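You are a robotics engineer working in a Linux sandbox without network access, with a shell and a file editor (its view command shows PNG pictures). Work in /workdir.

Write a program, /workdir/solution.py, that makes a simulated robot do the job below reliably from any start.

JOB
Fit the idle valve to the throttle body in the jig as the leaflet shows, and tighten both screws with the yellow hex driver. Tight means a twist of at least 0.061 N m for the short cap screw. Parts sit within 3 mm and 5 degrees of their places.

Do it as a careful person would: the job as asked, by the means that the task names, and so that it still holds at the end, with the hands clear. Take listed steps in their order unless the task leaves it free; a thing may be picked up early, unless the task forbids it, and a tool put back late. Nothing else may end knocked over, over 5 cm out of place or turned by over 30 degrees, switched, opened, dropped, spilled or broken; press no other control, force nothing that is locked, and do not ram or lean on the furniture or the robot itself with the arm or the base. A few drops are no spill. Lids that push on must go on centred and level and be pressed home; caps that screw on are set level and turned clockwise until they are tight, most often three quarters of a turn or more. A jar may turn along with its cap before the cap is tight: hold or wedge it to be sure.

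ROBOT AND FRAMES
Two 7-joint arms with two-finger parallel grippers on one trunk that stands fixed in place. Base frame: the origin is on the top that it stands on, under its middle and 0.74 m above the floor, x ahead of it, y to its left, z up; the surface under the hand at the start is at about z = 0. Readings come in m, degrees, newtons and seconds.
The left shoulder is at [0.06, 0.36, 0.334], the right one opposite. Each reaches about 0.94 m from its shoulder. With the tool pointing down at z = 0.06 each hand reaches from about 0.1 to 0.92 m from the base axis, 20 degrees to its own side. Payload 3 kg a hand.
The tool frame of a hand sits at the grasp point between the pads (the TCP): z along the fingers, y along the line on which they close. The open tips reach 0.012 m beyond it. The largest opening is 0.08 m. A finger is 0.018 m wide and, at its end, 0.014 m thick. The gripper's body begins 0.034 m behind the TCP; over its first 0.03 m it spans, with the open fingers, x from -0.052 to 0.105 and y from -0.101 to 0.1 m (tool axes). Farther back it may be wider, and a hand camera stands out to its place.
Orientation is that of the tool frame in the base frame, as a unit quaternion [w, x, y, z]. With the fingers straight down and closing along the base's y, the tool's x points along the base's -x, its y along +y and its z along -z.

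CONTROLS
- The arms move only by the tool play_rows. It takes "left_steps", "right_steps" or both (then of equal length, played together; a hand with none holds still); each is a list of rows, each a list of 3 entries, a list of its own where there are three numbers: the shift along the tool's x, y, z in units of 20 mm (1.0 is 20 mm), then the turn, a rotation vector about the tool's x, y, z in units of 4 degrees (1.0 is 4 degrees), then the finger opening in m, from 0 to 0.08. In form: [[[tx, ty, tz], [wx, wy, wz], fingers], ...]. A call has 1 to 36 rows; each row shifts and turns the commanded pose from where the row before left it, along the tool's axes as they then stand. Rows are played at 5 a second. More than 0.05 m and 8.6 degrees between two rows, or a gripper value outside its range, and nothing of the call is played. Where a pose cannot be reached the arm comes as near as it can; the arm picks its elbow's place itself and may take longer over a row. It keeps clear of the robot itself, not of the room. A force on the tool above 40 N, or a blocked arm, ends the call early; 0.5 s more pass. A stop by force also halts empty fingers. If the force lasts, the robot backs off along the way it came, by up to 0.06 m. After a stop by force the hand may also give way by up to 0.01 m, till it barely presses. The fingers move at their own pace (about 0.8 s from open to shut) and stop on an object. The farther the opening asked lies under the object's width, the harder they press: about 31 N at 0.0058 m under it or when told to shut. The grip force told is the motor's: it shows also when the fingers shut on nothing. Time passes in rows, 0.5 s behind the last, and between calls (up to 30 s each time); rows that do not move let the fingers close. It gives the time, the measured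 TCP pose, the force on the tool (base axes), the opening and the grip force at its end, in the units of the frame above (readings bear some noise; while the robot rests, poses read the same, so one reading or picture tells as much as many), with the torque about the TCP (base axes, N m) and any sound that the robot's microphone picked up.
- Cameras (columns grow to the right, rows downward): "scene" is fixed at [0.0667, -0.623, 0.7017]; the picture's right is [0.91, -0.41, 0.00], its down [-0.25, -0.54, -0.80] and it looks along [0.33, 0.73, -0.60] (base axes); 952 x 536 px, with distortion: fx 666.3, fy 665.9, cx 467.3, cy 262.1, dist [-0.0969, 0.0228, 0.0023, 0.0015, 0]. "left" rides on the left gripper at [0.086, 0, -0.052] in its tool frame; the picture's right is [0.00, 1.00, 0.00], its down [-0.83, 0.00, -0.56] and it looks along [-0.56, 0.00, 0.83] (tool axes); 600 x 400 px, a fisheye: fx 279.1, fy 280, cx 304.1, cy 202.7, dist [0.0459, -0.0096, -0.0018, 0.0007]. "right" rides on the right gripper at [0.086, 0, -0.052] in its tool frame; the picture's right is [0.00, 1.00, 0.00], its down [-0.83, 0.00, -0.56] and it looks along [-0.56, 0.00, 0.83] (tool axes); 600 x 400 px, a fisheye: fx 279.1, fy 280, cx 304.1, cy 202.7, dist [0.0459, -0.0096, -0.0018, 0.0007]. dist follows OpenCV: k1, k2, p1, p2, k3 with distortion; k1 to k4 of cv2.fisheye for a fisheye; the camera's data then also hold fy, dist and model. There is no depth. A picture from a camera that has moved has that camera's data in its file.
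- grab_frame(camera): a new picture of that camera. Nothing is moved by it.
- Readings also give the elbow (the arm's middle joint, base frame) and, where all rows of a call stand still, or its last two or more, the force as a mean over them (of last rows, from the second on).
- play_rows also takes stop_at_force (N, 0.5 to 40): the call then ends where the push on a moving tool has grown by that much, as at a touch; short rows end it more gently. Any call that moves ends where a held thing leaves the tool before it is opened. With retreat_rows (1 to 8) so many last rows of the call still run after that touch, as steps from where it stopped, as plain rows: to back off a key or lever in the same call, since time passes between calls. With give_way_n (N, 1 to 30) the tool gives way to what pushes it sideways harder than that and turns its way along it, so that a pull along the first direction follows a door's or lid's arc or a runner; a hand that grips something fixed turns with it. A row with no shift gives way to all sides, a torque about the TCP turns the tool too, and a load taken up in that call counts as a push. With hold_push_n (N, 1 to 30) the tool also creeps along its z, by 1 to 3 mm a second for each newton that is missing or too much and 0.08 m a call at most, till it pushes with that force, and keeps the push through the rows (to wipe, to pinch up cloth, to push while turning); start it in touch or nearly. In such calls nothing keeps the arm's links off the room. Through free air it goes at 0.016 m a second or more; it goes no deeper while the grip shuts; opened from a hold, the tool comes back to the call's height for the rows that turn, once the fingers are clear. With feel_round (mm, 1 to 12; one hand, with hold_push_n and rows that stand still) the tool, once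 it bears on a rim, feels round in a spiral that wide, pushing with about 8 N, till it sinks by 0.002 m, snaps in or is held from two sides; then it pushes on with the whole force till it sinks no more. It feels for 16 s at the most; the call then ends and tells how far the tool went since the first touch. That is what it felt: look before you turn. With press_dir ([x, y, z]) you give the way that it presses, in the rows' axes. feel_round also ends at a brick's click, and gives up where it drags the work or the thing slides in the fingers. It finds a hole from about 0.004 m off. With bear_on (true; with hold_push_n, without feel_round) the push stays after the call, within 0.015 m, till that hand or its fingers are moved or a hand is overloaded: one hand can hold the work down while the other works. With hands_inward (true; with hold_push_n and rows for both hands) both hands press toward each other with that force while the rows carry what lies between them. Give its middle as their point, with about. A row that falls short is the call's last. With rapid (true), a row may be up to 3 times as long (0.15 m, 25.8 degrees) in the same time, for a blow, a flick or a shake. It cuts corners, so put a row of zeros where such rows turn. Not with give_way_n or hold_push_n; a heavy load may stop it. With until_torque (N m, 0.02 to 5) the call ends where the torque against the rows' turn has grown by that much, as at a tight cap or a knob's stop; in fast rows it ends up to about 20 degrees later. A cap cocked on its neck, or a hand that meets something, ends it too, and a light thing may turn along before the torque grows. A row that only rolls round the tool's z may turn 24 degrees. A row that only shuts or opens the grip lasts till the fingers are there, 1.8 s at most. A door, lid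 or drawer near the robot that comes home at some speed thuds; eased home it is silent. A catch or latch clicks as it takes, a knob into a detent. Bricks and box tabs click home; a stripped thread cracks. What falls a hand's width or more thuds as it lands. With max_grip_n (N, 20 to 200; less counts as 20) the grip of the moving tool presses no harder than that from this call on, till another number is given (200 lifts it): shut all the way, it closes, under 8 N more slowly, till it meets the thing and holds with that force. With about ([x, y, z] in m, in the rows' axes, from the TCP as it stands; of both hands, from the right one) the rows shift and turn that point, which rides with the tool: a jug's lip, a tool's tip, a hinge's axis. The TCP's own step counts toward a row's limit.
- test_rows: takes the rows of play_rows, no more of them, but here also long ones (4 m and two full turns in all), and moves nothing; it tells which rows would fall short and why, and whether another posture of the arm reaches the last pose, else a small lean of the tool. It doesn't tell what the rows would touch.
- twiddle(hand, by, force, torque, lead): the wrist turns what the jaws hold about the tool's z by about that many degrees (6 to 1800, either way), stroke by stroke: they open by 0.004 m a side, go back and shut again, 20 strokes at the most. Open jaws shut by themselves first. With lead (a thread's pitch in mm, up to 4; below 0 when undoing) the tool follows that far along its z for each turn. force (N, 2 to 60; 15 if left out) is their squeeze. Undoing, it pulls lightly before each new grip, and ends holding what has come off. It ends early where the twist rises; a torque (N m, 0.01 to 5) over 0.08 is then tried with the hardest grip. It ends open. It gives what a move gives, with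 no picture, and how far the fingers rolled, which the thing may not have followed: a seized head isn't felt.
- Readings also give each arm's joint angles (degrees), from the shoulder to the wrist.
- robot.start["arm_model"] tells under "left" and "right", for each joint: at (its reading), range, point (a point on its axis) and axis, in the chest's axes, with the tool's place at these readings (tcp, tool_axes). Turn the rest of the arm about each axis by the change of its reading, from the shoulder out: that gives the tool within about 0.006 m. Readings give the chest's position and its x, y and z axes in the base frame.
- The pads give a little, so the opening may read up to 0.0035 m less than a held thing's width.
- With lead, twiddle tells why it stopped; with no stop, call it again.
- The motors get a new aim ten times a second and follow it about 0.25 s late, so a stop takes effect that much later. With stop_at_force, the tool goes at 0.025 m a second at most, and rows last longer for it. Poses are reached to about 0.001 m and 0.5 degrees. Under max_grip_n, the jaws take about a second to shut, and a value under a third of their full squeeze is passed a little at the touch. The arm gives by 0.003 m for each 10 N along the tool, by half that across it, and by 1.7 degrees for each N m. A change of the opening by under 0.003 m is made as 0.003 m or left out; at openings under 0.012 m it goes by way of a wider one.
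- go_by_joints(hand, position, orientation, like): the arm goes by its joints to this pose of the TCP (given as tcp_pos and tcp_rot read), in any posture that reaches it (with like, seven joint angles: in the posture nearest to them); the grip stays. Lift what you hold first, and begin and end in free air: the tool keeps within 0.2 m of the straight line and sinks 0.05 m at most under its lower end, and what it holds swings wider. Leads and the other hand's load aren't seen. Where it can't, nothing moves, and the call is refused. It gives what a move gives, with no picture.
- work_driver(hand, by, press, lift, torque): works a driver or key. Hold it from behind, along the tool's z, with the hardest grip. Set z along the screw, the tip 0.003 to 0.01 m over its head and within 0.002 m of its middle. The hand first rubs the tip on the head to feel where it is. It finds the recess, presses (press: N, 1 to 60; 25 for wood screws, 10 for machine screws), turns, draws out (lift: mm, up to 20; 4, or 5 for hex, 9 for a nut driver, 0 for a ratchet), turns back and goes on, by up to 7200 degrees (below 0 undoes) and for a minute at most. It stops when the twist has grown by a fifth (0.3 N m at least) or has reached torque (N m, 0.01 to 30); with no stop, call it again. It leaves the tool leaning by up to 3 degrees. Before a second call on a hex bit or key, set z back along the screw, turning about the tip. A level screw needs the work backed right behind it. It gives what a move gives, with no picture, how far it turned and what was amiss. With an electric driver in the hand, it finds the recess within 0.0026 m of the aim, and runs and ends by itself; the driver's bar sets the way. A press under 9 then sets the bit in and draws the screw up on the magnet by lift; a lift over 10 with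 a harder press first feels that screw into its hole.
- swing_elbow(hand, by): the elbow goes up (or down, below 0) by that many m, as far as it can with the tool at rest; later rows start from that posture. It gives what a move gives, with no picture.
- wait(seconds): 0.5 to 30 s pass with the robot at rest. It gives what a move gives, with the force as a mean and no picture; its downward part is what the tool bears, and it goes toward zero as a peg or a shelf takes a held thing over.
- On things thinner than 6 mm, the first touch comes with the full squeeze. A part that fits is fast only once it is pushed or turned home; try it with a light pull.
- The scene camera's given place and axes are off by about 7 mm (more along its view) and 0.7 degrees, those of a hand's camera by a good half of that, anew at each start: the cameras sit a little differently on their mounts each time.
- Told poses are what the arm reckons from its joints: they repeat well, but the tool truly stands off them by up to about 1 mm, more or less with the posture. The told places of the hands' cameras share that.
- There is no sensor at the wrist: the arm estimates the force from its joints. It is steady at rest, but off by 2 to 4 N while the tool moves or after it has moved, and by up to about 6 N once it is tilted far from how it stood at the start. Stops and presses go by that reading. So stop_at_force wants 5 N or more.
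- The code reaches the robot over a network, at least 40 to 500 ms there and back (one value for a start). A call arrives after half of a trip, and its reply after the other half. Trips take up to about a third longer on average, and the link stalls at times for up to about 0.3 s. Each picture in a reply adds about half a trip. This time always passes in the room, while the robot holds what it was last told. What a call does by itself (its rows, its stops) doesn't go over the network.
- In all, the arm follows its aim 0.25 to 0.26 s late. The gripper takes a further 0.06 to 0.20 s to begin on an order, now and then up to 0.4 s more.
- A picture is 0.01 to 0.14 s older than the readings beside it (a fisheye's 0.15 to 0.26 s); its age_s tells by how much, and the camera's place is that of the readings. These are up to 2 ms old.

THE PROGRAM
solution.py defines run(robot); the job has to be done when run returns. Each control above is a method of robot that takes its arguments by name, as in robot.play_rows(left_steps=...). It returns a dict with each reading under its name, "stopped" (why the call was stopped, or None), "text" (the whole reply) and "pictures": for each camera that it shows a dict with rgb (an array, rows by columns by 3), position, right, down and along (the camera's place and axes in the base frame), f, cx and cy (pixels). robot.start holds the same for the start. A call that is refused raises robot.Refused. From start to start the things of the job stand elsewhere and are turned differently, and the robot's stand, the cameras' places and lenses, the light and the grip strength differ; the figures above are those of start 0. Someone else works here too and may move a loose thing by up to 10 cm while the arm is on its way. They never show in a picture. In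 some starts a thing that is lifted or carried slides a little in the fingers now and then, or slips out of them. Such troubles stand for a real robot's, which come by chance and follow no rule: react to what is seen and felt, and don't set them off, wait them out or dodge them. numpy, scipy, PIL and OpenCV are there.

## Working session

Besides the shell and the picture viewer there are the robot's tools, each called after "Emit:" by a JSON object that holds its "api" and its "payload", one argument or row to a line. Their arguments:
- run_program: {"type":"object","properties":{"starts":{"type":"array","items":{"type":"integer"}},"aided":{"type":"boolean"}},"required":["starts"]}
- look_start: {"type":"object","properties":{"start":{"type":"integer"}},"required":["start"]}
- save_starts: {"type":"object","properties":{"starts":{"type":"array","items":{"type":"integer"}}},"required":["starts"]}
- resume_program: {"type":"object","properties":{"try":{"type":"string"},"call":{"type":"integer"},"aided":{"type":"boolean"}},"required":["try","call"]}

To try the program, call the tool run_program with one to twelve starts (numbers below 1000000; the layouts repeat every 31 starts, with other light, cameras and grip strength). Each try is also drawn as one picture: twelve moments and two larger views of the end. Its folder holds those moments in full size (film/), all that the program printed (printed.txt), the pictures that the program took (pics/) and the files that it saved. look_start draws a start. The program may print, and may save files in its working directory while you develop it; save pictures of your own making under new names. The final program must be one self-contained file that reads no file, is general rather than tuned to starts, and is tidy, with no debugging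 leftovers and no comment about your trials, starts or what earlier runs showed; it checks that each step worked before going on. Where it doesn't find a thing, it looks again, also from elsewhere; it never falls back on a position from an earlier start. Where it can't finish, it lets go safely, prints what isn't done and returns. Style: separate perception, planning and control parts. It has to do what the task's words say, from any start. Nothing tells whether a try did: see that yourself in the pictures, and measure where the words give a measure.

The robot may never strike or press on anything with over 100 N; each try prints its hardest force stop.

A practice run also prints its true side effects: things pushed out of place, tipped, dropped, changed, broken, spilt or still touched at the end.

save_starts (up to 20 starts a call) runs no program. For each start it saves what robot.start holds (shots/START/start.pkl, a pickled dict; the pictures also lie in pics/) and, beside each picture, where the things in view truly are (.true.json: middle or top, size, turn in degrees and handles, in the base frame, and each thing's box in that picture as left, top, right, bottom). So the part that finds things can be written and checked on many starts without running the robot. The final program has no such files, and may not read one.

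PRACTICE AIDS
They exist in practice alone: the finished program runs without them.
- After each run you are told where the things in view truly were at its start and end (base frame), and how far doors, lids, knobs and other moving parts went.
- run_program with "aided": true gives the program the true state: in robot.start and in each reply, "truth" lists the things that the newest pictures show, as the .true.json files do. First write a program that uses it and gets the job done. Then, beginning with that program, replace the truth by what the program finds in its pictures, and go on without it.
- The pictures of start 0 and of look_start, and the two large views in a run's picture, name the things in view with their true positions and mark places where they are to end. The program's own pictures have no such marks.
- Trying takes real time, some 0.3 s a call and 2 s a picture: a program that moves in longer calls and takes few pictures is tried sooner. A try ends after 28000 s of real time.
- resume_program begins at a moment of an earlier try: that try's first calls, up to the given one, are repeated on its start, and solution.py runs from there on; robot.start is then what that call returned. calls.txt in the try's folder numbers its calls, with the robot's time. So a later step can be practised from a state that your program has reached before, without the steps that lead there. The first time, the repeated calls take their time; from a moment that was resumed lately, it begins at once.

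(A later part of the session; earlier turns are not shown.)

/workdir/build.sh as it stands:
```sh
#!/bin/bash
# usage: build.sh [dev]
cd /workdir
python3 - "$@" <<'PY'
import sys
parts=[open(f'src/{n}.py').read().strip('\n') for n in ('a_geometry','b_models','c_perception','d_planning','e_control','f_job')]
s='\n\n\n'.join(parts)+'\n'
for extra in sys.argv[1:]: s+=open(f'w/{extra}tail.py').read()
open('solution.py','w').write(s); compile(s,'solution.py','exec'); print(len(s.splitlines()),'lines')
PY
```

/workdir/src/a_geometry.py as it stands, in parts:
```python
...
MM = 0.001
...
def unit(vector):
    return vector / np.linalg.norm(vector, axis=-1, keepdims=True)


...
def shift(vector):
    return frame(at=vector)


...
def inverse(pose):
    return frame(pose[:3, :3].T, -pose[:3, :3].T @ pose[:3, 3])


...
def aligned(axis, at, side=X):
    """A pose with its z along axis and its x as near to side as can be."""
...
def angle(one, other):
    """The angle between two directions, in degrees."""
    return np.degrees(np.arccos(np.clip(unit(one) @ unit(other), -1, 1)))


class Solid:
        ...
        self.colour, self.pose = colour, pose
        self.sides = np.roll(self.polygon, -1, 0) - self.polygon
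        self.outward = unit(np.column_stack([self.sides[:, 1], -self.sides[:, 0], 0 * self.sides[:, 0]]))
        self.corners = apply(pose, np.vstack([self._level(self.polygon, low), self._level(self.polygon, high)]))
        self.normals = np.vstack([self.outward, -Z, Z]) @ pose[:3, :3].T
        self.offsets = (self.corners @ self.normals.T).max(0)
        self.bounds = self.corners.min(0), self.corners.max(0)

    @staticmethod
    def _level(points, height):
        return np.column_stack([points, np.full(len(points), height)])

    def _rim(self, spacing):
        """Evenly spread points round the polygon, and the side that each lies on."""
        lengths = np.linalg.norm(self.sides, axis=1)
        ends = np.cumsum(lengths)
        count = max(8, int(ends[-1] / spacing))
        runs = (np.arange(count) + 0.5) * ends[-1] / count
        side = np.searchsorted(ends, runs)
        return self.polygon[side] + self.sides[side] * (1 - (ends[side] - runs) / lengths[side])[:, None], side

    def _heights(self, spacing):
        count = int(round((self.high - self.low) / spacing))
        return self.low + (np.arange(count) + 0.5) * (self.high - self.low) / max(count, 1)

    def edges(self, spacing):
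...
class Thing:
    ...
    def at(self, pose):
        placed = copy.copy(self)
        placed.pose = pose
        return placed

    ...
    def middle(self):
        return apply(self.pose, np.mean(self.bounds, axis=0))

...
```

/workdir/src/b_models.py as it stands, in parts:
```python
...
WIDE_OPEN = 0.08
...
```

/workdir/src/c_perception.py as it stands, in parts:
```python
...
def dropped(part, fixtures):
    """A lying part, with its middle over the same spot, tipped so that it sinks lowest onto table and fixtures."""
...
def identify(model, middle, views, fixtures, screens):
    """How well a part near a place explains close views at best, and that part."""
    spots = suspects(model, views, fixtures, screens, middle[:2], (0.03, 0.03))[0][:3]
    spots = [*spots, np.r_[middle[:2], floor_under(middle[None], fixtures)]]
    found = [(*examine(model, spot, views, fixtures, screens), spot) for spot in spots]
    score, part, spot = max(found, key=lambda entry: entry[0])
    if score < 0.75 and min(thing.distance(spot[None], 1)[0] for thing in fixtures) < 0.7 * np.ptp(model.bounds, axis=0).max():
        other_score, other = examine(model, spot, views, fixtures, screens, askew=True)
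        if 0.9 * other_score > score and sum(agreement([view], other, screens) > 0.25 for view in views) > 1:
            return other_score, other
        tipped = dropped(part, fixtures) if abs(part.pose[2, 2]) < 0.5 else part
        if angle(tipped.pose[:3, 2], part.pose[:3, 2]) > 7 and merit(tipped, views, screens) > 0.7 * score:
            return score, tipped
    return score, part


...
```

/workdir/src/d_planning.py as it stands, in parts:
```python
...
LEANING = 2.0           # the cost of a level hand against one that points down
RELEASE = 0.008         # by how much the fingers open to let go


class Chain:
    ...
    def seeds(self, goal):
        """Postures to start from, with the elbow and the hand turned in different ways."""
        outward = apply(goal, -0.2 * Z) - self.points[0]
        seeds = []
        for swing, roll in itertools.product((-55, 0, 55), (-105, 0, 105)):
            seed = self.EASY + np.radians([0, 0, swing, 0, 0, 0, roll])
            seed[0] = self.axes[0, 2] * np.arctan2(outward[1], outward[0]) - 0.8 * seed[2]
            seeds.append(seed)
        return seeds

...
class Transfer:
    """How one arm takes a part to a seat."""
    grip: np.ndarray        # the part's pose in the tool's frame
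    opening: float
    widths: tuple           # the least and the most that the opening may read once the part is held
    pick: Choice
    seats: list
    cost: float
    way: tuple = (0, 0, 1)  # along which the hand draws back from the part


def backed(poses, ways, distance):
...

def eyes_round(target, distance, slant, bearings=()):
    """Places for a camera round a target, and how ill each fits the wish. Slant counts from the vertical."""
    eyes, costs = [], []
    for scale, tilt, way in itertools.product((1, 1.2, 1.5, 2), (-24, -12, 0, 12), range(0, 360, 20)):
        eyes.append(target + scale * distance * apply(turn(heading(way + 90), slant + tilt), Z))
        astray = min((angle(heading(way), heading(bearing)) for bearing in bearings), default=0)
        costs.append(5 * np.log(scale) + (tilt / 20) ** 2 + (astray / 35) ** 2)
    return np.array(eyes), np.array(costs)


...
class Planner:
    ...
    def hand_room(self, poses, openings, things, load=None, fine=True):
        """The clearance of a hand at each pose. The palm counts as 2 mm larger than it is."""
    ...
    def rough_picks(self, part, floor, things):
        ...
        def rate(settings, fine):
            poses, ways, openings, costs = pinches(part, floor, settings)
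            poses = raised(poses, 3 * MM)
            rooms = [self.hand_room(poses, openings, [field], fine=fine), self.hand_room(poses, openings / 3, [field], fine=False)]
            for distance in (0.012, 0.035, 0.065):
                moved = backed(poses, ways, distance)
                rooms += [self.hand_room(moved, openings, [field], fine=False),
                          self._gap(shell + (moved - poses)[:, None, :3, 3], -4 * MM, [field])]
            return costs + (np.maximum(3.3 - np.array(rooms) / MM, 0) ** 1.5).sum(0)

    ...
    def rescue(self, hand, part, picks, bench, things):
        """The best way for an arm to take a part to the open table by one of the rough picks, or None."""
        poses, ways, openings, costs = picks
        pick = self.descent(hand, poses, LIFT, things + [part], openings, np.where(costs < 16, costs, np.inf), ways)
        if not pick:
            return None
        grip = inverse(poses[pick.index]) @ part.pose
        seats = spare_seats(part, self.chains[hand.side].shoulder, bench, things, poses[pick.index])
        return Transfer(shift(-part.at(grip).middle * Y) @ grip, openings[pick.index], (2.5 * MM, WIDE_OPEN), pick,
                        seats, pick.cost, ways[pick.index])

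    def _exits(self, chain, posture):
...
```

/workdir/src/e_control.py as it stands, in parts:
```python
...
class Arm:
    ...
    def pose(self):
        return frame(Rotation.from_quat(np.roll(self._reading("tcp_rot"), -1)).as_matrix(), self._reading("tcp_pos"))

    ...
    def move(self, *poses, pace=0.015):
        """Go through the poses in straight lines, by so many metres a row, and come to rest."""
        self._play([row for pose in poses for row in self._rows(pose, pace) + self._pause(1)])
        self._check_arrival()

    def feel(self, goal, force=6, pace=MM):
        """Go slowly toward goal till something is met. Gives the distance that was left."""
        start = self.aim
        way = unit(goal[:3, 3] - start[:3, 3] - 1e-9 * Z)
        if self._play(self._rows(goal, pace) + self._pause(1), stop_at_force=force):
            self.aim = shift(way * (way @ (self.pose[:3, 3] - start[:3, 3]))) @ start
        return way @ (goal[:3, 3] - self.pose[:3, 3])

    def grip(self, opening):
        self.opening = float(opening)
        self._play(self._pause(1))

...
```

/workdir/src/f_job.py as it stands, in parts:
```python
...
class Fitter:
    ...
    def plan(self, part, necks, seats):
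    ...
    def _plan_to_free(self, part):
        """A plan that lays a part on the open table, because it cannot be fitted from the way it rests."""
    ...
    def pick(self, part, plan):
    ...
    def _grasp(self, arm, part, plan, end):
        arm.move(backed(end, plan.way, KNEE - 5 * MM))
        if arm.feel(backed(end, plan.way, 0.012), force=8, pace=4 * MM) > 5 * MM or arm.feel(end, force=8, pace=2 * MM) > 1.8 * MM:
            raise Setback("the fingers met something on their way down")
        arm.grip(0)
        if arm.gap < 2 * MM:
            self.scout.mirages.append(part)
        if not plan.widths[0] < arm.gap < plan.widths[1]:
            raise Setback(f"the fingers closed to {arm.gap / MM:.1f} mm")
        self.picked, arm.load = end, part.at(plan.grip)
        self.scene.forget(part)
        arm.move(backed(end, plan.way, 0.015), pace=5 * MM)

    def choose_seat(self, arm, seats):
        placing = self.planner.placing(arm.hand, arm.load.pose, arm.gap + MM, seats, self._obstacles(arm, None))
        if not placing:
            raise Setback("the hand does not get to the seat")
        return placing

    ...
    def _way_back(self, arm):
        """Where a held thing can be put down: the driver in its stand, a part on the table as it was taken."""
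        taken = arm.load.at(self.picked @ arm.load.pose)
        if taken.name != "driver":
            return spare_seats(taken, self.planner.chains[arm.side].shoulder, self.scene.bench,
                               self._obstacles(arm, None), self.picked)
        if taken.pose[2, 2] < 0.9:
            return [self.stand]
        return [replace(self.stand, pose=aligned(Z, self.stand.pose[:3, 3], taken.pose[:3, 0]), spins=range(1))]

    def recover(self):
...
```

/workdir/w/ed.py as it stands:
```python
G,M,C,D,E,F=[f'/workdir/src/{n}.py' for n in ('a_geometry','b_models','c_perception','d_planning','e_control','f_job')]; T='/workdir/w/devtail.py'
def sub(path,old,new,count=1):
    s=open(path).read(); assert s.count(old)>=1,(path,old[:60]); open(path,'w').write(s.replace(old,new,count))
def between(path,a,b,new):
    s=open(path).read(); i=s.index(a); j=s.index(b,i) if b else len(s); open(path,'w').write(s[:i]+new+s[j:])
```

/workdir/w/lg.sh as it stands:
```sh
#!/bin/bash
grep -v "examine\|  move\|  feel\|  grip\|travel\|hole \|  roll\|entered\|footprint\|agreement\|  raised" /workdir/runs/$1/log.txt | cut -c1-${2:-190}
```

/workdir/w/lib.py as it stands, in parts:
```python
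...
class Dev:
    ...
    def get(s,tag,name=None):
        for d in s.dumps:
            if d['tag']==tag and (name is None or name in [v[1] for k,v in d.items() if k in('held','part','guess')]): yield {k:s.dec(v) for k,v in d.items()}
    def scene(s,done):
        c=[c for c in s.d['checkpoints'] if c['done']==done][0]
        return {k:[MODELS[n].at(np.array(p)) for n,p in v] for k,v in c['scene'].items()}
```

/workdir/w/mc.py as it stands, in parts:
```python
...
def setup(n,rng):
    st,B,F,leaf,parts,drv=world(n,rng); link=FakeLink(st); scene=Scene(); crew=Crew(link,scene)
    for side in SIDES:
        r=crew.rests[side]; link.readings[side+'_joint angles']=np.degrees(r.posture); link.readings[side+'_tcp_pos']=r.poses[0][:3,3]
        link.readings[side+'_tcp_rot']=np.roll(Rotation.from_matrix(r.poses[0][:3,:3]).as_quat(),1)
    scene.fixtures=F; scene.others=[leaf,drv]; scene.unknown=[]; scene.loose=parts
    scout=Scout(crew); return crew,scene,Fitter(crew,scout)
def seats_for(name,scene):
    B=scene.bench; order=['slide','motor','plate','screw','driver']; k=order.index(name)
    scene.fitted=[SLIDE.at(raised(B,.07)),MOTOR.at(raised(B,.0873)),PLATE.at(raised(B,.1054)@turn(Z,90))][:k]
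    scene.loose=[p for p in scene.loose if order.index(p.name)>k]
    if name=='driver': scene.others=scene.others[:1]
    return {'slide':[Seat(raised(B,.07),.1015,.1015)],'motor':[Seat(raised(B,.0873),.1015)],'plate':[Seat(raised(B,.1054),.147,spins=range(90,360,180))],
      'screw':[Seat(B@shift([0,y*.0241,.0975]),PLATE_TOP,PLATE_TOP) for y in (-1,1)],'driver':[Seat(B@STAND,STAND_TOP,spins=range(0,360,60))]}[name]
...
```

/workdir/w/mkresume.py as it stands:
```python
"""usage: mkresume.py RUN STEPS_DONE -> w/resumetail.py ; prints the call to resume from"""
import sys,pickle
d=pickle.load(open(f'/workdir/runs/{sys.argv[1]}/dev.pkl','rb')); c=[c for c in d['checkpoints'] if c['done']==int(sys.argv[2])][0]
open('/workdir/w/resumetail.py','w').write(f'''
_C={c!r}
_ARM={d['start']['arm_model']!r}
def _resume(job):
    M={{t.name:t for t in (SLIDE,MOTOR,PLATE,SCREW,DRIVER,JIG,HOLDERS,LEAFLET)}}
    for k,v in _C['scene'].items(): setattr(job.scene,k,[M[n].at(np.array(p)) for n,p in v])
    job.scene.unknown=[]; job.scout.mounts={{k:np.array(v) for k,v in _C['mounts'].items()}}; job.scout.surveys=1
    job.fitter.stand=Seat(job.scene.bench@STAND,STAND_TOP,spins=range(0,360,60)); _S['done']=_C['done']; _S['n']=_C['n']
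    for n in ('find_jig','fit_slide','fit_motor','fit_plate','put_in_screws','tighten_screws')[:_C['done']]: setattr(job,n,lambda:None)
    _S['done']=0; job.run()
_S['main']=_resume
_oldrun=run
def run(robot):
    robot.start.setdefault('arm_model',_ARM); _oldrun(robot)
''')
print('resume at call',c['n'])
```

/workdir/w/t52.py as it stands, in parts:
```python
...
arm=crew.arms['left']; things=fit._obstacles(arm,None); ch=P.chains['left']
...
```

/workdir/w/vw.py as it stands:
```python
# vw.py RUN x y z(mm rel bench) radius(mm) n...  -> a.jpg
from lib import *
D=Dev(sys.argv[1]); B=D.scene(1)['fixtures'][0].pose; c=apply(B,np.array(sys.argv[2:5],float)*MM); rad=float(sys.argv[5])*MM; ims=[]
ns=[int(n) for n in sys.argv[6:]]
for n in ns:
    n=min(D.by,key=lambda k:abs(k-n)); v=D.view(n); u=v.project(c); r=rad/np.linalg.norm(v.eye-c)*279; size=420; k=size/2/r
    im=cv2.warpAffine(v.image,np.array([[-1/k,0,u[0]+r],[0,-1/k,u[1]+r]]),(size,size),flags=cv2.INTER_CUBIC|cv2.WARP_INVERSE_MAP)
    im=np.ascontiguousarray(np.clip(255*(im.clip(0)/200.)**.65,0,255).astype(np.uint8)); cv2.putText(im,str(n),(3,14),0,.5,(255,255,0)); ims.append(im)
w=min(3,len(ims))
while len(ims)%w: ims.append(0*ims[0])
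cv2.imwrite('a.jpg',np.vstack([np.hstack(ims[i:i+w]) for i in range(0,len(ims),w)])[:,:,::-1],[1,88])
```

```bash
cd /workdir/w && python3 - <<'E'
exec(open('ed.py').read())
sub(D,'itertools.product((-55, 0, 55), (-105, 0, 105))','itertools.product((-90, -45, 0, 45, 90), (-105, 0, 105))')
sub(F,'''        return [replace(self.stand, pose=aligned(Z, self.stand.pose[:3, 3], taken.pose[:3, 0]), spins=range(1))]
''','''        pose = aligned(Z, self.stand.pose[:3, 3], taken.pose[:3, 0])
        return [replace(self.stand, pose=pose, spins=range(1)), replace(self.stand, pose=pose, spins=range(-20, 21, 10), cost=9),
                replace(self.stand, cost=20)]
''')
sub(C,'if angle(tipped.pose[:3, 2], part.pose[:3, 2]) > 7 and','if angle(tipped.pose[:3, 2], part.pose[:3, 2]) > 4 and')
sub(D,'''RELEASE = 0.008         # by how much the fingers open to let go
''','''RELEASE = 0.008         # by how much the fingers open to let go
SHOVE = 0.0055          # how far the hand moves at a time to push a part toward the middle between its fingers
''')
sub(D,'''    way: tuple = (0, 0, 1)  # along which the hand draws back from the part
''','''    way: tuple = (0, 0, 1)  # along which the hand draws back from the part
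    aside: float = 0.0      # how far off the middle between the fingers the part lies
''')
sub(D,'''def eyes_round(''','''def shoved(poses, asides):
    """Poses shifted level, so that a finger pushes a part that lies aside toward the middle."""
    poses = np.array(poses)
    ways = unit(poses[..., :3, 1] * [1, 1, 0])
    poses[..., :3, 3] -= ways * np.expand_dims(np.clip(asides, -SHOVE, SHOVE), -1)
    return poses


def eyes_round(''')
sub(D,'''            rooms = [self.hand_room(poses, openings, [field], fine=fine), self.hand_room(poses, openings / 3, [field], fine=False)]
''','''            rooms = [self.hand_room(poses, openings, [field], fine=fine),
                     self.hand_room(poses, openings / 3, [field], fine=False),
                     self.hand_room(shoved(poses, settings[:, 5] * MM), openings, [field], fine=False)]
''')
sub(D,'''        return Transfer(shift(-part.at(grip).middle * Y) @ grip, openings[pick.index], (2.5 * MM, WIDE_OPEN), pick,
                        seats, pick.cost, ways[pick.index])
''','''        aside = part.at(grip).middle[1]
        return Transfer(shift(-aside * Y) @ grip, openings[pick.index], (2.5 * MM, WIDE_OPEN), pick,
                        seats, pick.cost, ways[pick.index], aside)
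''')
sub(F,'''        arm.grip(0)
        if arm.gap < 2 * MM:
''','''        self._centre(arm, plan.aside)
        arm.grip(0)
        if arm.gap < 2 * MM:
''')
sub(F,'''    def choose_seat(self''','''    @staticmethod
    def _centre(arm, aside):
        """Push a part to the middle between the fingers, bit by bit. A closing finger would send it rolling."""
        end, step = arm.aim, SHOVE - 1.5 * MM
        for _ in range(int(abs(aside) / step)):
            arm.feel(shoved(end, aside), force=8)
            arm.move(end, pace=2 * MM)
            arm.grip(max(arm.opening - 2 * step, 0.013))

    def choose_seat(self''')
E
cd .. && grep -n "^def unit" -A4 src/a_geometry.py && ./build.sh dev && cd w && python3 t52.py | sed -n '6,11p' | sed 's/np.float64//g' | cut -c1-130; cat > t53.py <<'E'
from mc import *
from lib import Dev
import builtins; pr=builtins.print; builtins.print=lambda *a:None
D=Dev('043_start55'); d=[x for x in D.get('inspect','screw') if x['n']==226][0]
rng=np.random.default_rng(0); crew,scene,fit=setup(24,rng); P=crew.planner
sc=D.scene(4); scene.fixtures=sc['fixtures']; scene.others=sc['others']; B=scene.bench
seats=seats_for('screw',scene); part=dropped(d['found'],scene.fixtures)
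for k in range(6):
    scene.loose=[part]; t0=time.time()
    try: pl=fit._plan_to_free(part); e=inverse(B)@pl.pick.poses[1]; pr(pl.pick.side,'%.1f'%pl.cost,'aside %.0f open %.0f'%(pl.aside*1000,pl.opening*1000),(e[:3,3]*1000).round(),'z',e[:3,2].round(2),'y',e[:3,1].round(2),(part.at(pl.grip).middle*1000).round(),'%.0fs'%(time.time()-t0))
    except Setback: pr('none')
E
python3 t53.py
```

```text
27:def unit(vector):
28-    return vector / np.linalg.norm(vector, axis=-1, keepdims=True)
29-
30-
31-def heading(degrees):
2470 lines
0 [ 0.   -1.    0.01] [-0.001 -0.009 -1.   ] hand [(26.1), (26.1), (26.1)] [4.1] [  52.   58.   40.   52.  -34.   78. -186.] [3.1]
60 [ 0.87 -0.5   0.01] [ 0.007 -0.005 -1.   ] hand [(30.0), (30.0), (30.0)] [3.4] [  51.   59.   44.   52.  -37.   80. -125.] [2.]
120 [0.87 0.5  0.01] [ 0.008  0.004 -1.   ] hand [(30.0), (30.0), (30.0)] [3.3] [ 52.  62.  47.  49. -41.  82. -65.] [1.7] [ 69.  
180 [-0.    1.    0.01] [ 0.001  0.009 -1.   ] hand [(25.8), (25.8), (25.8)] [3.3] [ 54.  61.  42.  47. -36.  82.  -7.] [1.8] [ 68
240 [-0.87  0.5   0.01] [-0.007  0.005 -1.   ] hand [(30.0), (30.0), (30.0)] [3.5] [ 55.  60.  37.  47. -31.  81.  52.] [2.1] [71.
300 [-0.87 -0.5   0.01] [-0.008 -0.004 -1.   ] hand [(30.0), (30.0), (30.0)] [inf] [  38.   85.   98.   58.  -90.   98. -202.] [3.
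left 17.5 aside 29 open 69 [19. 61. 30.] z [-0.18 -0.38 -0.91] y [ 0.94 -0.35 -0.04] [ 2.  0. 13.] 18s
left 12.4 aside 23 open 59 [27. 64. 27.] z [-0.15 -0.23 -0.96] y [ 0.86 -0.51 -0.01] [-3.  0. 13.] 17s
left 11.4 aside 24 open 59 [25. 64. 27.] z [-0.15 -0.27 -0.95] y [ 0.89 -0.46 -0.01] [-2.  0. 13.] 15s
left 12.1 aside 22 open 56 [29. 65. 27.] z [-0.15 -0.24 -0.96] y [ 0.84 -0.54 -0.  ] [-3.  0. 13.] 15s
none
left 13.5 aside 23 open 62 [33. 71. 26.] z [-0.11 -0.13 -0.99] y [ 0.76 -0.64 -0.01] [-9.  0. 12.] 10s
```

```bash
cd /workdir && python3 w/mkresume.py 043_start55 4 && ./build.sh dev resume
```

```text
resume at call 187
2484 lines
```

Emit:
{"api": "resume_program", "payload": {
  "try": "043_start55",
  "call": 187
}}

```text
start 55: the program ran to its end; ended at 1362 s after 466 calls; force stops 0; side effects: none; picture: runs/044_start55/film.png
truly, at the start (base frame, m): valve slide middle [0.387, 0.21, 0.012], turned -88.0 degrees; stepper motor middle [0.16, -0.121, 0.03], turned -131.0 degrees; retaining plate middle [0.245, 0.074, 0.016], turned -91.0 degrees; short cap screw middle [0.353, -0.077, 0.015], turned -180.0 degrees; short cap screw middle [0.109, -0.161, 0.003], turned -43.0 degrees; idle valve leaflet middle [0.509, -0.049, 0.133], turned -88.0 degrees; small hex driver middle [0.35, -0.385, 0.08], turned -90.0 degrees
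truly, at the end (base frame, m): stepper motor middle [0.31, -0.125, 0.117], turned -131.0 degrees; retaining plate middle [0.31, -0.126, 0.107], turned -89.0 degrees; small hex driver middle [0.351, -0.384, 0.08], turned -89.0 degrees
Moving the screw to the open table first.
Setback with the screw: it slipped out of the fingers
Moving the screw to the open table first.
Setback with the screw: it slipped out of the fingers
Looking for the screw again.
Looking for the screw again.
Moving the screw to the open table first.
steps 7 calls 653 pics 68 t 1362 real 1330
```

```bash
cd /workdir && w/lg.sh 044_start55 170 | grep -v "^$" | head -60; grep -n "roll 9\|roll -4\|proof" runs/044_start55/log.txt | sed 's/held.*gap/ /' | cut -c1-80 | tail -14
```

```text
[c187 t0 r250] PRINT Done: finding the jig.
[c187 t0 r250] PRINT Done: fitting the slide.
[c187 t0 r250] PRINT Done: fitting the motor.
[c187 t0 r250] PRINT Done: fitting the plate.
[c192 t388 r260] inspect screw [-193.67  -29.32    2.35] ax[-39.6 -41.1   5.5] x-44 10s
[c192 t388 r260] plan screw None 1s
[c192 t388 r276] PRINT Moving the screw to the open table first.
[c192 t388 r276] plan screw ('right', 'cost 4.8', 'open 21', 'grip', array([-17.09,   0.94,   2.03]), 'lean -129', 'tilt 45', 'pickcost 4.8') 16s
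[c197 t414 r292] last look [ 0.01  0.62 -0.  ] like 0.39
[c204 t426 r301] STOP play_rows stopped in row 3 (right hand): the held thing left the tool; the commanded pose is now the measured one
[c204 t426 r301] PRINT Setback with the screw: it slipped out of the fingers
[c216 t448 r324] inspect screw [39.7  38.89 13.76] ax[21.8 52.8  4.9] x158 18s
[c216 t448 r324] plan screw None 0s
[c216 t448 r338] PRINT Moving the screw to the open table first.
[c216 t448 r338] plan screw ('right', 'cost 13.8', 'open 76', 'grip', array([ 0.76,  2.34, 20.65]), 'lean 40', 'tilt 45', 'pickcost 13.8') 14s
[c220 t475 r354] last look [-0.36  0.74 -0.  ] like 0.30
[c248 t520 r387] seat [ 204.31 -269.84    3.67] ax[  7.5 -56.6   4.9] x8 cost 1.4 1s
[c260 t545 r412] inspect screw [ 188.28 -273.7     1.97] ax[ 48.5 -29.7   7.3] x58 8s
[c260 t545 r415] plan screw ('right', 'cost 5.2', 'open 20', 'grip', array([-20.2 ,   0.  ,  10.91]), 'lean -84', 'tilt 1', 'pickcost 1.6') 3s
[c264 t555 r422] last look [ 0.06  0.18 -0.  ] like 0.63
[c270 t565 r429] STOP play_rows stopped in row 5 (right hand): the held thing left the tool; the commanded pose is now the measured one
[c270 t565 r429] PRINT Setback with the screw: it slipped out of the fingers
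[c273 t570 r432] PRINT Looking for the screw again.
[c299 t607 r480] stock [('screw', [76.0, -197.0, 3.0]), ('screw', [537.0, -398.0, 3.0])] 13s
[c306 t633 r496] inspect screw [-238.23  -81.      2.34] ax[25.6 51.   5. ] x153 16s
[c306 t633 r498] plan screw ('right', 'cost 9.6', 'open 20', 'grip', array([ 5.75,  0.  , 24.1 ]), 'lean 42', 'tilt 43', 'pickcost 3.1') 2s
[c312 t646 r505] last look [ 0.2   0.46 -0.  ] like 0.41
[c319 t659 r513] seat [  0.  -24.1  97.5] ax[-0.   0.  57.3] x120 cost 3.1 0s
[c330 t683 r542] held screw like 0.61 views 2 at [ -0.5  -23.15 121.49] ax[ 3.9 -7.6 56.7] x120 change [ 0.73 -0.21  0.1  -0.26 -8.48 -0.02] 1.1s
[c346 t711 r568] seated screw like 0.55 at [  0.09 -24.39  97.89] ax[-0.   0.3 57.3] x120 0.5s
[c353 t722 r579] inspect screw None 10s
[c353 t722 r579] PRINT Looking for the screw again.
[c384 t770 r629] stock [('screw', [627.0, -357.0, 4.0])] 10s
[c390 t790 r644] inspect screw [ 306.96 -233.93    2.85] ax[56.2  8.3  7.1] x98 15s
[c390 t790 r645] plan screw None 0s
[c390 t790 r660] PRINT Moving the screw to the open table first.
[c390 t790 r660] plan screw ('right', 'cost 4.8', 'open 26', 'grip', array([18.7 ,  0.36,  5.53]), 'lean 107', 'tilt 24', 'pickcost 4.8') 15s
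[c395 t817 r675] last look [-1.59  0.72 -0.  ] like 0.54
[c405 t834 r689] seat [ 252.18 -290.4     3.36] ax[-8.3 56.2  7.1] x-172 cost 1.6 0s
[c418 t863 r720] inspect screw [ 253.5  -290.59    2.19] ax[-14.9  54.9   6.5] x-165 7s
[c418 t863 r722] plan screw ('right', 'cost 5.5', 'open 20', 'grip', array([-20.2 ,   0.  ,  10.91]), 'lean -84', 'tilt 0', 'pickcost 1.8') 2s
[c422 t874 r729] last look [ 0.08  0.12 -0.  ] like 0.31
[c429 t886 r739] seat [ 0.  24.1 97.5] ax[-0.   0.  57.3] x90 cost 3.4 0s
[c443 t909 r774] held screw like 0.41 views 2 at [ -0.73  24.92 122.3 ] ax[ 0.1 -1.  57.3] x90 change [ 0.62  0.45  0.39 -0.08 -1.12 -0.01] 1.3s
[c462 t941 r803] seated screw like 0.53 at [ 0.08 24.31 98.08] ax[ 0.3 -0.7 57.3] x90 0.4s
[c462 t941 r804] PRINT Done: putting in the screws.
[c469 t952 r813] seated driver like 0.63 at [  40.3  -260.38    4.6 ] ax[-0.1  0.1 57.3] x91 0.5s
[c469 t952 r814] plan driver ('right', 'cost 5.9', 'open 39', 'grip', array([ -0. ,   0. , 124.5]), 'lean -0', 'tilt 0', 'pickcost 4.5') 0s
[c473 t961 r820] last look [-0.06  0.96  0.  ] like 0.68
[c480 t973 r830] seat [ -0.   -24.1  118.34] ax[-0.   0.  57.3] x75 cost 1.2 0s
[c491 t998 r865] held driver like 0.49 views 2 at [ -0.61 -24.75 130.2 ] ax[-0.   0.2 57.3] x61 change [-0.7   0.22 -0.03 -0.21  0.08  0.12] 1.4s
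[c494 t1002 r872] held driver like 0.60 views 2 at [ -0.98 -24.32 131.09] ax[ 0.1 -0.3 57.3] x-120 change [-0.49 -1.08  0.49 -0.15  0.31  0.03] 1.3s
[c494 t1002 r873] lined up bias [-0.35  0.48  0.  ] load [  0.94  -0.32 124.04] screw [  0.  -24.1  97.5] ax[-0.   0.  57.3] x120
[c496 t1009 r877] felt head 118.8
[c547 t1135 r1043] proof True head 113.8
[c548 t1137 r1046] seat [ -0.    24.1  118.34] ax[-0.   0.  57.3] x135 cost 0.9 0s
[c562 t1161 r1080] held driver like 0.64 views 2 at [ -1.03  24.42 130.95] ax[ 0.1  0.3 57.3] x66 change [ 0.02  0.74  0.56  0.2  -0.   -0.15] 1.2s
[c565 t1165 r1088] held driver like 0.50 views 2 at [ -1.5   24.65 130.02] ax[ 0.1 -0.3 57.3] x-114 change [ 0.19 -1.08 -0.34 -0.1  -0.23 -0.03] 1.3s
[c565 t1165 r1089] lined up bias [-0.53  0.14 -0.  ] load [  0.83  -0.11 123.81] screw [ 0.  24.1 97.5] ax[-0.   0.  57.3] x90
[c567 t1171 r1096] felt head 118.9
308:[c546 t1134 r1042]   roll 9 False   26.8 tw 0.39 J7 -106
309:[c547 t1135 r1043]   roll -4 False   26.8 tw 0.07 J7 -109
310:[c547 t1135 r1043] proof True head 113.8
373:[c606 t1278 r1251]   roll 9 False   26.8 tw 0.05 J7 -129
374:[c607 t1279 r1252]   roll -4 False   26.8 tw -0.08 J7 -133
375:[c608 t1280 r1254]   roll 9 False   26.8 tw 0.22 J7 -125
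376:[c609 t1280 r1256]   roll -4 False   26.8 tw 0.16 J7 -128
377:[c610 t1281 r1257]   roll 9 False   26.8 tw 0.27 J7 -121
378:[c611 t1282 r1259]   roll -4 False   26.8 tw 0.02 J7 -124
379:[c612 t1283 r1261]   roll 9 False   26.8 tw 0.38 J7 -115
380:[c613 t1284 r1262]   roll -4 False   26.8 tw -0.01 J7 -119
381:[c614 t1285 r1264]   roll 9 False   26.8 tw 0.52 J7 -111
382:[c615 t1286 r1266]   roll -4 False   26.8 tw 0.09 J7 -114
383:[c615 t1286 r1266] proof True head 113.6
```

```bash
cd /workdir && ./build.sh dev
```

```text
2470 lines
```

Emit:
{"api": "run_program", "payload": {
  "starts": [50,51,83,56,59,61,46,102]
}}

```text
start 50: the program ran to its end; ended at 902 s after 458 calls; force stops 0; side effects: none; picture: runs/045_start50/film.png
truly, at the start (base frame, m): valve slide middle [0.413, 0.15, 0.012], turned 55.0 degrees; stepper motor middle [0.29, 0.315, 0.03], turned 59.0 degrees; retaining plate middle [0.29, 0.225, 0.016], turned -90.0 degrees; short cap screw middle [0.366, -0.359, 0.003], turned -177.0 degrees; short cap screw middle [0.349, 0.108, 0.014], turned -166.0 degrees; idle valve leaflet middle [0.601, -0.093, 0.133], turned -84.0 degrees; small hex driver middle [0.4, -0.235, 0.08], turned -90.0 degrees
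truly, at the end (base frame, m): stepper motor middle [0.36, 0.026, 0.117], turned 28.0 degrees; retaining plate middle [0.36, 0.025, 0.107], turned -90.0 degrees; short cap screw middle [0.36, 0.049, 0.104], turned -33.0 degrees
steps 7 calls 458 pics 72 t 902 real 1189

start 51: the program ran to its end; ended at 1517 s after 650 calls; force stops 0; side effects: none; picture: runs/045_start51/film.png
truly, at the start (base frame, m): valve slide middle [0.429, 0.261, 0.012], turned -35.0 degrees; stepper motor middle [0.243, -0.114, 0.03], turned -81.0 degrees; retaining plate middle [0.287, 0.121, 0.016], turned -98.0 degrees; short cap screw middle [0.441, -0.107, 0.003], turned -71.0 degrees; short cap screw middle [0.306, -0.179, 0.003], turned 93.0 degrees; small hex driver middle [0.4, -0.335, 0.08], turned -90.0 degrees; idle valve leaflet middle [0.612, -0.197, 0.133], turned -89.0 degrees
truly, at the end (base frame, m): stepper motor middle [0.36, -0.075, 0.117], turned -68.0 degrees; retaining plate middle [0.36, -0.075, 0.107], turned -90.0 degrees; short cap screw middle [0.36, -0.099, 0.104], turned -159.0 degrees
Setback with the screw: no hand gets at it
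Setback with the screw: it has shifted too far in the fingers
Looking for the screw again.
Setback with the screw: no hand gets at it
Looking for the screw again.
Moving the screw to the open table first.
steps 7 calls 650 pics 107 t 1516 real 1711

start 83: the program ran to its end; ended at 1013 s after 516 calls; force stops 0; side effects: none; picture: runs/045_start83/film.png
truly, at the start (base frame, m): valve slide middle [0.342, 0.091, 0.024], turned -73.0 degrees; stepper motor middle [0.237, 0.047, 0.03], turned 36.0 degrees; retaining plate middle [0.29, 0.225, 0.016], turned -90.0 degrees; short cap screw middle [0.308, -0.296, 0.003], turned -157.0 degrees; short cap screw middle [0.258, -0.26, 0.003], turned -58.0 degrees; idle valve leaflet middle [0.54, 0.15, 0.133], turned -90.0 degrees; small hex driver middle [0.4, -0.235, 0.08], turned -90.0 degrees
truly, at the end (base frame, m): stepper motor middle [0.36, 0.025, 0.117], turned 68.0 degrees; retaining plate middle [0.36, 0.025, 0.107], turned -90.0 degrees
Looking for the motor again.
steps 7 calls 516 pics 84 t 1013 real 1281

start 56: the program ran to its end; ended at 1309 s after 610 calls; force stops 0; side effects: none; picture: runs/045_start56/film.png
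truly, at the start (base frame, m): valve slide middle [0.353, -0.135, 0.024], turned -21.0 degrees; stepper motor middle [0.373, 0.27, 0.03], turned -47.0 degrees; retaining plate middle [0.288, 0.119, 0.016], turned -97.0 degrees; short cap screw middle [0.429, 0.031, 0.003], turned -136.0 degrees; short cap screw middle [0.432, -0.011, 0.003], turned 10.0 degrees; small hex driver middle [0.4, -0.335, 0.08], turned -90.0 degrees; idle valve leaflet middle [0.583, 0.033, 0.133], turned -87.0 degrees
truly, at the end (base frame, m): stepper motor middle [0.36, -0.075, 0.117], turned 156.0 degrees; retaining plate middle [0.36, -0.075, 0.107], turned -91.0 degrees
Setback with the slide: the fingers met something on their way down
Setback with the slide: the fingers met something on their way down
Looking for the motor again.
Moving the screw to the open table first.
Moving the screw to the open table first.
steps 7 calls 610 pics 94 t 1309 real 1624

start 59: the program ran to its end; ended at 1042 s after 489 calls; force stops 0; side effects: none; picture: runs/045_start59/film.png
truly, at the start (base frame, m): valve slide middle [0.338, -0.062, 0.024], turned 84.0 degrees; stepper motor middle [0.432, 0.252, 0.03], turned 38.0 degrees; retaining plate middle [0.29, 0.075, 0.016], turned -90.0 degrees; short cap screw middle [0.268, 0.003, 0.003], turned 57.0 degrees; short cap screw middle [0.383, -0.017, 0.003], turned -172.0 degrees; small hex driver middle [0.4, -0.385, 0.08], turned -90.0 degrees; idle valve leaflet middle [0.549, -0.046, 0.133], turned -91.0 degrees
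truly, at the end (base frame, m): stepper motor middle [0.36, -0.125, 0.117], turned 24.0 degrees; retaining plate middle [0.36, -0.125, 0.107], turned -90.0 degrees; short cap screw middle [0.36, -0.149, 0.104], turned 103.0 degrees; small hex driver middle [0.402, -0.385, 0.08], turned -89.0 degrees
Moving the screw to the open table first.
steps 7 calls 489 pics 75 t 1042 real 1377

start 61: the program ran to its end; ended at 2527 s after 1126 calls; force stops 0; side effects: none; picture: runs/045_start61/film.png
truly, at the start (base frame, m): valve slide middle [0.223, -0.028, 0.012], turned -151.0 degrees; stepper motor middle [0.441, -0.332, 0.013], turned -39.0 degrees; retaining plate middle [0.29, 0.025, 0.016], turned -90.0 degrees; short cap screw middle [0.238, -0.261, 0.003], turned -164.0 degrees; short cap screw middle [0.255, -0.184, 0.003], turned -120.0 degrees; small hex driver middle [0.4, -0.435, 0.08], turned -90.0 degrees; idle valve leaflet middle [0.567, -0.192, 0.133], turned -92.0 degrees
truly, at the end (base frame, m): stepper motor middle [0.36, -0.175, 0.117], turned 156.0 degrees; retaining plate middle [0.553, -0.401, 0.005], turned -156.0 degrees; short cap screw middle [0.238, -0.261, 0.003], turned -164.0 degrees; short cap screw middle [0.255, -0.183, 0.004], turned -132.0 degrees; small hex driver middle [0.4, -0.435, 0.08], turned -90.0 degrees
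Moving the motor to the open table first.
Setback with the motor: it slipped out of the fingers
Looking for the motor again.
Moving the motor to the open table first.
Setback with the motor: it slipped out of the fingers
Looking for the motor again.
Setback with the plate: it slipped out of the fingers
Looking for the plate again.
Moving the plate to the open table first.
Setback with the plate: it slipped out of the fingers
Looking for the plate again.
Moving the plate to the open table first.
Setback with the plate: it slipped out of the fingers
Looking for the plate again.
Moving the plate to the open table first.
Moving the plate to the open table first.
Moving the plate to the open table first.
Moving the plate to the open table first.
Moving the plate to the open table first.
Moving the plate to the open table first.
Moving the plate to the open table first.
Moving the plate to the open table first.
Moving the plate to the open table first.
Setback with the plate: it slipped out of the fingers
Looking for the plate again.
Moving the plate to the open table first.
Setback with the plate: it slipped out of the fingers
Looking for the plate again.
Looking for the plate again.
Looking for the plate again.
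Looking for the plate again.
Looking for the plate again.
Giving up: the plate was not found. Not done: fitting the plate, putting in the screws, tightening the screws,
steps 3 calls 1126 pics 262 t 2527 real 2697

start 46: the program ran to its end; ended at 1194 s after 656 calls; force stops 0; side effects: none; picture: runs/045_start46/film.png
truly, at the start (base frame, m): valve slide middle [0.238, -0.077, 0.012], turned -144.0 degrees; stepper motor middle [0.285, -0.2, 0.03], turned -28.0 degrees; retaining plate middle [0.29, 0.075, 0.016], turned -90.0 degrees; short cap screw middle [0.28, -0.122, 0.003], turned -136.0 degrees; short cap screw middle [0.388, -0.309, 0.003], turned 161.0 degrees; small hex driver middle [0.4, -0.385, 0.08], turned -90.0 degrees; idle valve leaflet middle [0.641, -0.109, 0.133], turned -94.0 degrees
truly, at the end (base frame, m): 
Looking for the screw again.
Setback with the screw: it slipped out of the fingers
Looking for the screw again.
Looking for the screw again.
Looking for the screw again.
Looking for the screw again.
Looking for the screw again.
Giving up: the screw was not found. Not done: putting in the screws, tightening the screws, putting the driver
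steps 4 calls 656 pics 177 t 1194 real 1392

start 102: the program ran to its end; ended at 1146 s after 558 calls; force stops 0; side effects: none; picture: runs/045_start102/film.png
truly, at the start (base frame, m): valve slide middle [0.139, -0.066, 0.012], turned -135.0 degrees; stepper motor middle [0.37, -0.108, 0.03], turned 38.0 degrees; retaining plate middle [0.19, 0.075, 0.016], turned -90.0 degrees; short cap screw middle [0.159, -0.181, 0.003], turned 88.0 degrees; short cap screw middle [0.228, -0.29, 0.003], turned -26.0 degrees; small hex driver middle [0.3, -0.385, 0.08], turned -90.0 degrees; idle valve leaflet middle [0.539, -0.264, 0.133], turned -99.0 degrees
truly, at the end (base frame, m): stepper motor middle [0.26, -0.125, 0.117], turned 37.0 degrees; retaining plate middle [0.26, -0.125, 0.107], turned -91.0 degrees; short cap screw middle [0.26, -0.149, 0.104], turned -118.0 degrees; small hex driver middle [0.301, -0.386, 0.08], turned -89.0 degrees
Moving the screw to the open table first.
Moving the screw to the open table first.
steps 7 calls 558 pics 78 t 1146 real 1430
```

```bash
cd /workdir; w/lg.sh 045_start61 175 | awk '/fitting the motor/{f=1} f' | grep -v "Moving the\|plan plate None\|last look" | sed "s/array//; s/'//g" | head -75
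```

```text
[c234 t553 r833] PRINT Done: fitting the motor.
[c238 t559 r844] inspect plate [-69.69 200.04  13.52] ax[ 1.2  0.2 57.3] x90 12s
[c238 t559 r846] plan plate (right, cost 2.7, open 49, grip, ([-4.42,  0.  , 10.96]), lean -12, tilt 12, pickcost 0.9) 1s
[c249 t585 r863] seat [ -0.   -0.  105.4] ax[-0.  -0.  57.3] x90 cost 1.1 0s
[c257 t599 r882] STOP play_rows stopped in row 3 (right hand): the held thing left the tool; the commanded pose is now the measured one
[c258 t600 r883] PRINT Setback with the plate: it slipped out of the fingers
[c268 t619 r896] seated plate like 0.03 at [  2.61  -1.5  105.75] ax[-0.8  0.9 57.3] x90 0.6s
[c268 t619 r896] PRINT Looking for the plate again.
[c296 t664 r965] stock [(plate, [149.0, -106.0, 2.0]), (screw, [255.0, -183.0, 3.0]), (screw, [239.0, -261.0, 4.0])] 35s
[c303 t696 r983] inspect plate [-211.49   69.06   -0.12] ax[ 0.1  0.1 57.3] x91 18s
[c303 t696 r1006] plan plate (left, cost 5.9, open 42, grip, ([-8.94, -0.  , 13.2 ]), lean -22, tilt 22, pickcost 5.9) 23s
[c321 t753 r1038] seat [ 20.04 439.99   1.09] ax[-0.   0.1 57.3] x151 cost 0.7 0s
[c332 t776 r1062] inspect plate [ 19.77 439.1    0.31] ax[ 0.2  0.  57.3] x151 7s
[c332 t776 r1063] plan plate (left, cost 4.9, open 49, grip, ([-5.71,  0.  , 12.99]), lean -6, tilt 6, pickcost 1.3) 1s
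[c343 t800 r1078] seat [ -0.   -0.  105.4] ax[-0.  -0.  57.3] x-90 cost 1.2 0s
[c345 t804 r1082] STOP go_by_joints stopped (left hand): the held thing left the tool; the commanded pose is now the measured one
[c345 t804 r1082] PRINT Setback with the plate: it slipped out of the fingers
[c353 t817 r1093] seated plate like 0.03 at [  2.75  -1.68 106.13] ax[-0.9  1.2 57.3] x-89 0.4s
[c353 t817 r1093] PRINT Looking for the plate again.
[c381 t862 r1156] stock [(plate, [437.0, -28.0, 2.0]), (screw, [255.0, -183.0, 3.0]), (screw, [238.0, -261.0, 3.0])] 27s
[c386 t895 r1178] inspect plate [ 76.89 146.05  -0.21] ax[-0.   0.1 57.3] x122 22s
[c386 t895 r1198] plan plate (left, cost 5.1, open 43, grip, ([-0.95, -0.  , 13.15]), lean -0, tilt 0, pickcost 5.1) 19s
[c403 t949 r1229] STOP play_rows stopped in row 4 (left hand): the held thing left the tool; the commanded pose is now the measured one
[c403 t949 r1229] PRINT Setback with the plate: it slipped out of the fingers
[c406 t954 r1232] PRINT Looking for the plate again.
[c432 t992 r1289] stock [(plate, [428.0, -56.0, 2.0]), (screw, [255.0, -183.0, 3.0]), (screw, [238.0, -262.0, 3.0])] 24s
[c437 t1025 r1311] inspect plate [ 67.42 118.91  -0.25] ax[-0.8 -0.8 57.3] x146 22s
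[c437 t1025 r1325] plan plate (right, cost 6.7, open 62, grip, ([ 7.68,  0.02, 13.38]), lean -1, tilt 0, pickcost 6.7) 14s
[c448 t1063 r1351] seat [ 199.88 -370.02    1.39] ax[-0.8 -0.8 57.3] x146 cost 0.9 0s
[c462 t1092 r1385] inspect plate [ 194.23 -370.47   -0.09] ax[ 0.   0.3 57.3] x172 8s
[c462 t1092 r1398] plan plate (right, cost 4.5, open 42, grip, ([ 4.56, -0.01, 13.14]), lean -0, tilt 0, pickcost 4.5) 13s
[c473 t1127 r1421] seat [ 199.85 -370.06    1.14] ax[-0.1  0.3 57.3] x-158 cost 0.7 0s
[c483 t1146 r1444] inspect plate [ 200.11 -369.96   -0.38] ax[ 0.5 -0.4 57.3] x23 7s
[c483 t1146 r1462] plan plate (right, cost 4.8, open 44, grip, ([ 7.45,  0.01, 13.39]), lean 1, tilt 1, pickcost 4.8) 17s
[c494 t1185 r1484] seat [ 199.83 -370.03    1.24] ax[ 0.5 -0.4 57.3] x23 cost 0.6 0s
[c504 t1204 r1505] inspect plate [ 199.23 -370.09   -0.37] ax[ 0.3 -0.7 57.3] x24 7s
[c504 t1204 r1517] plan plate (right, cost 5.0, open 56, grip, ([ 5.25,  0.03, 13.37]), lean 0, tilt 0, pickcost 5.0) 12s
[c518 t1242 r1542] seat [ 199.84 -370.02    1.27] ax[ 0.3 -0.7 57.3] x24 cost 0.6 0s
[c528 t1261 r1563] inspect plate [ 199.79 -369.8    -0.31] ax[ 0.3 -0.6 57.3] x22 7s
[c528 t1261 r1577] plan plate (right, cost 4.8, open 44, grip, ([ 7.06,  0.02, 13.32]), lean 0, tilt 0, pickcost 4.8) 14s
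[c539 t1297 r1598] seat [ 199.84 -370.03    1.25] ax[ 0.3 -0.6 57.3] x22 cost 0.6 0s
[c550 t1317 r1616] inspect plate [ 199.77 -370.32   -0.25] ax[ 0.3  0.2 57.3] x23 6s
[c550 t1317 r1624] plan plate (right, cost 4.9, open 45, grip, ([ 4.97, -0.01, 13.25]), lean 0, tilt 0, pickcost 4.9) 8s
[c561 t1346 r1643] seat [ 199.84 -370.05    1.22] ax[ 0.3  0.2 57.3] x23 cost 0.6 0s
[c571 t1365 r1663] inspect plate [ 199.2  -369.48   -0.31] ax[ 0.1 -0.5 57.3] x23 6s
[c571 t1365 r1673] plan plate (right, cost 4.6, open 41, grip, ([-1.28,  0.02, 13.24]), lean -0, tilt 0, pickcost 4.6) 10s
[c582 t1397 r1692] seat [ 199.85 -370.03    1.2 ] ax[ 0.1 -0.5 57.3] x23 cost 0.6 0s
[c593 t1418 r1711] inspect plate [ 199.59 -370.17   -0.46] ax[ 0.2  0.6 57.3] x22 6s
[c593 t1418 r1721] plan plate (right, cost 5.2, open 55, grip, ([-2.1 , -0.02, 13.46]), lean 0, tilt 0, pickcost 5.2) 9s
[c607 t1452 r1743] seat [ 199.84 -370.07    1.3 ] ax[ 0.2  0.6 57.3] x22 cost 0.7 0s
[c618 t1472 r1766] inspect plate [ 198.65 -369.61   -0.2 ] ax[-0.2  0.6 57.3] x19 7s
[c618 t1472 r1776] plan plate (right, cost 5.0, open 43, grip, ([-6.32, -0.02, 13.23]), lean -0, tilt 0, pickcost 5.0) 10s
[c629 t1504 r1799] seat [ 199.86 -370.07    1.23] ax[-0.2  0.6 57.3] x19 cost 0.6 0s
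[c631 t1508 r1806] STOP play_rows stopped in row 15 (right hand): the held thing left the tool; the commanded pose is now the measured one
[c632 t1510 r1807] PRINT Setback with the plate: it slipped out of the fingers
[c634 t1514 r1809] PRINT Looking for the plate again.
[c660 t1550 r1856] stock [(plate, [560.0, -546.0, 2.0]), (screw, [255.0, -183.0, 3.0]), (screw, [238.0, -261.0, 3.0])] 17s
[c667 t1576 r1872] inspect plate [ 199.59 -370.72   -0.14] ax[-0.1 -0.4 57.3] x20 16s
[c667 t1576 r1882] plan plate (right, cost 5.3, open 66, grip, ([ 7.17,  0.01, 13.12]), lean 0, tilt 0, pickcost 5.3) 9s
[c681 t1612 r1904] seat [ 199.85 -370.03    1.2 ] ax[-0.1 -0.4 57.3] x20 cost 0.8 0s
[c692 t1632 r1926] inspect plate [ 197.95 -369.34    0.05] ax[ 0.1  0.5 57.3] x-1 7s
[c692 t1632 r1926] plan plate (right, cost 4.8, open 49, grip, ([-0.,  0., 13.]), lean -0, tilt 0, pickcost 1.0) 0s
[c703 t1653 r1942] seat [ -0.   -0.  105.4] ax[-0.  -0.  57.3] x90 cost 1.4 0s
[c705 t1656 r1946] STOP go_by_joints stopped (right hand): the held thing left the tool; the commanded pose is now the measured one
[c705 t1656 r1946] PRINT Setback with the plate: it slipped out of the fingers
[c712 t1667 r1954] seated plate like 0.02 at [  2.55  -1.4  105.32] ax[-1.2  1.7 57.3] x91 0.3s
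[c712 t1667 r1954] PRINT Looking for the plate again.
[c740 t1711 r2000] stock [(screw, [255.0, -183.0, 3.0]), (screw, [238.0, -261.0, 3.0])] 16s
[c745 t1733 r2020] inspect plate None 20s
[c756 t1763 r2042] inspect plate None 22s
[c767 t1788 r2065] inspect plate None 23s
[c767 t1788 r2065] PRINT Looking for the plate again.
[c797 t1845 r2119] stock [(screw, [255.0, -184.0, 3.0]), (screw, [238.0, -261.0, 3.0])] 17s
[c802 t1869 r2141] inspect plate None 22s
[c814 t1902 r2167] inspect plate None 26s
```

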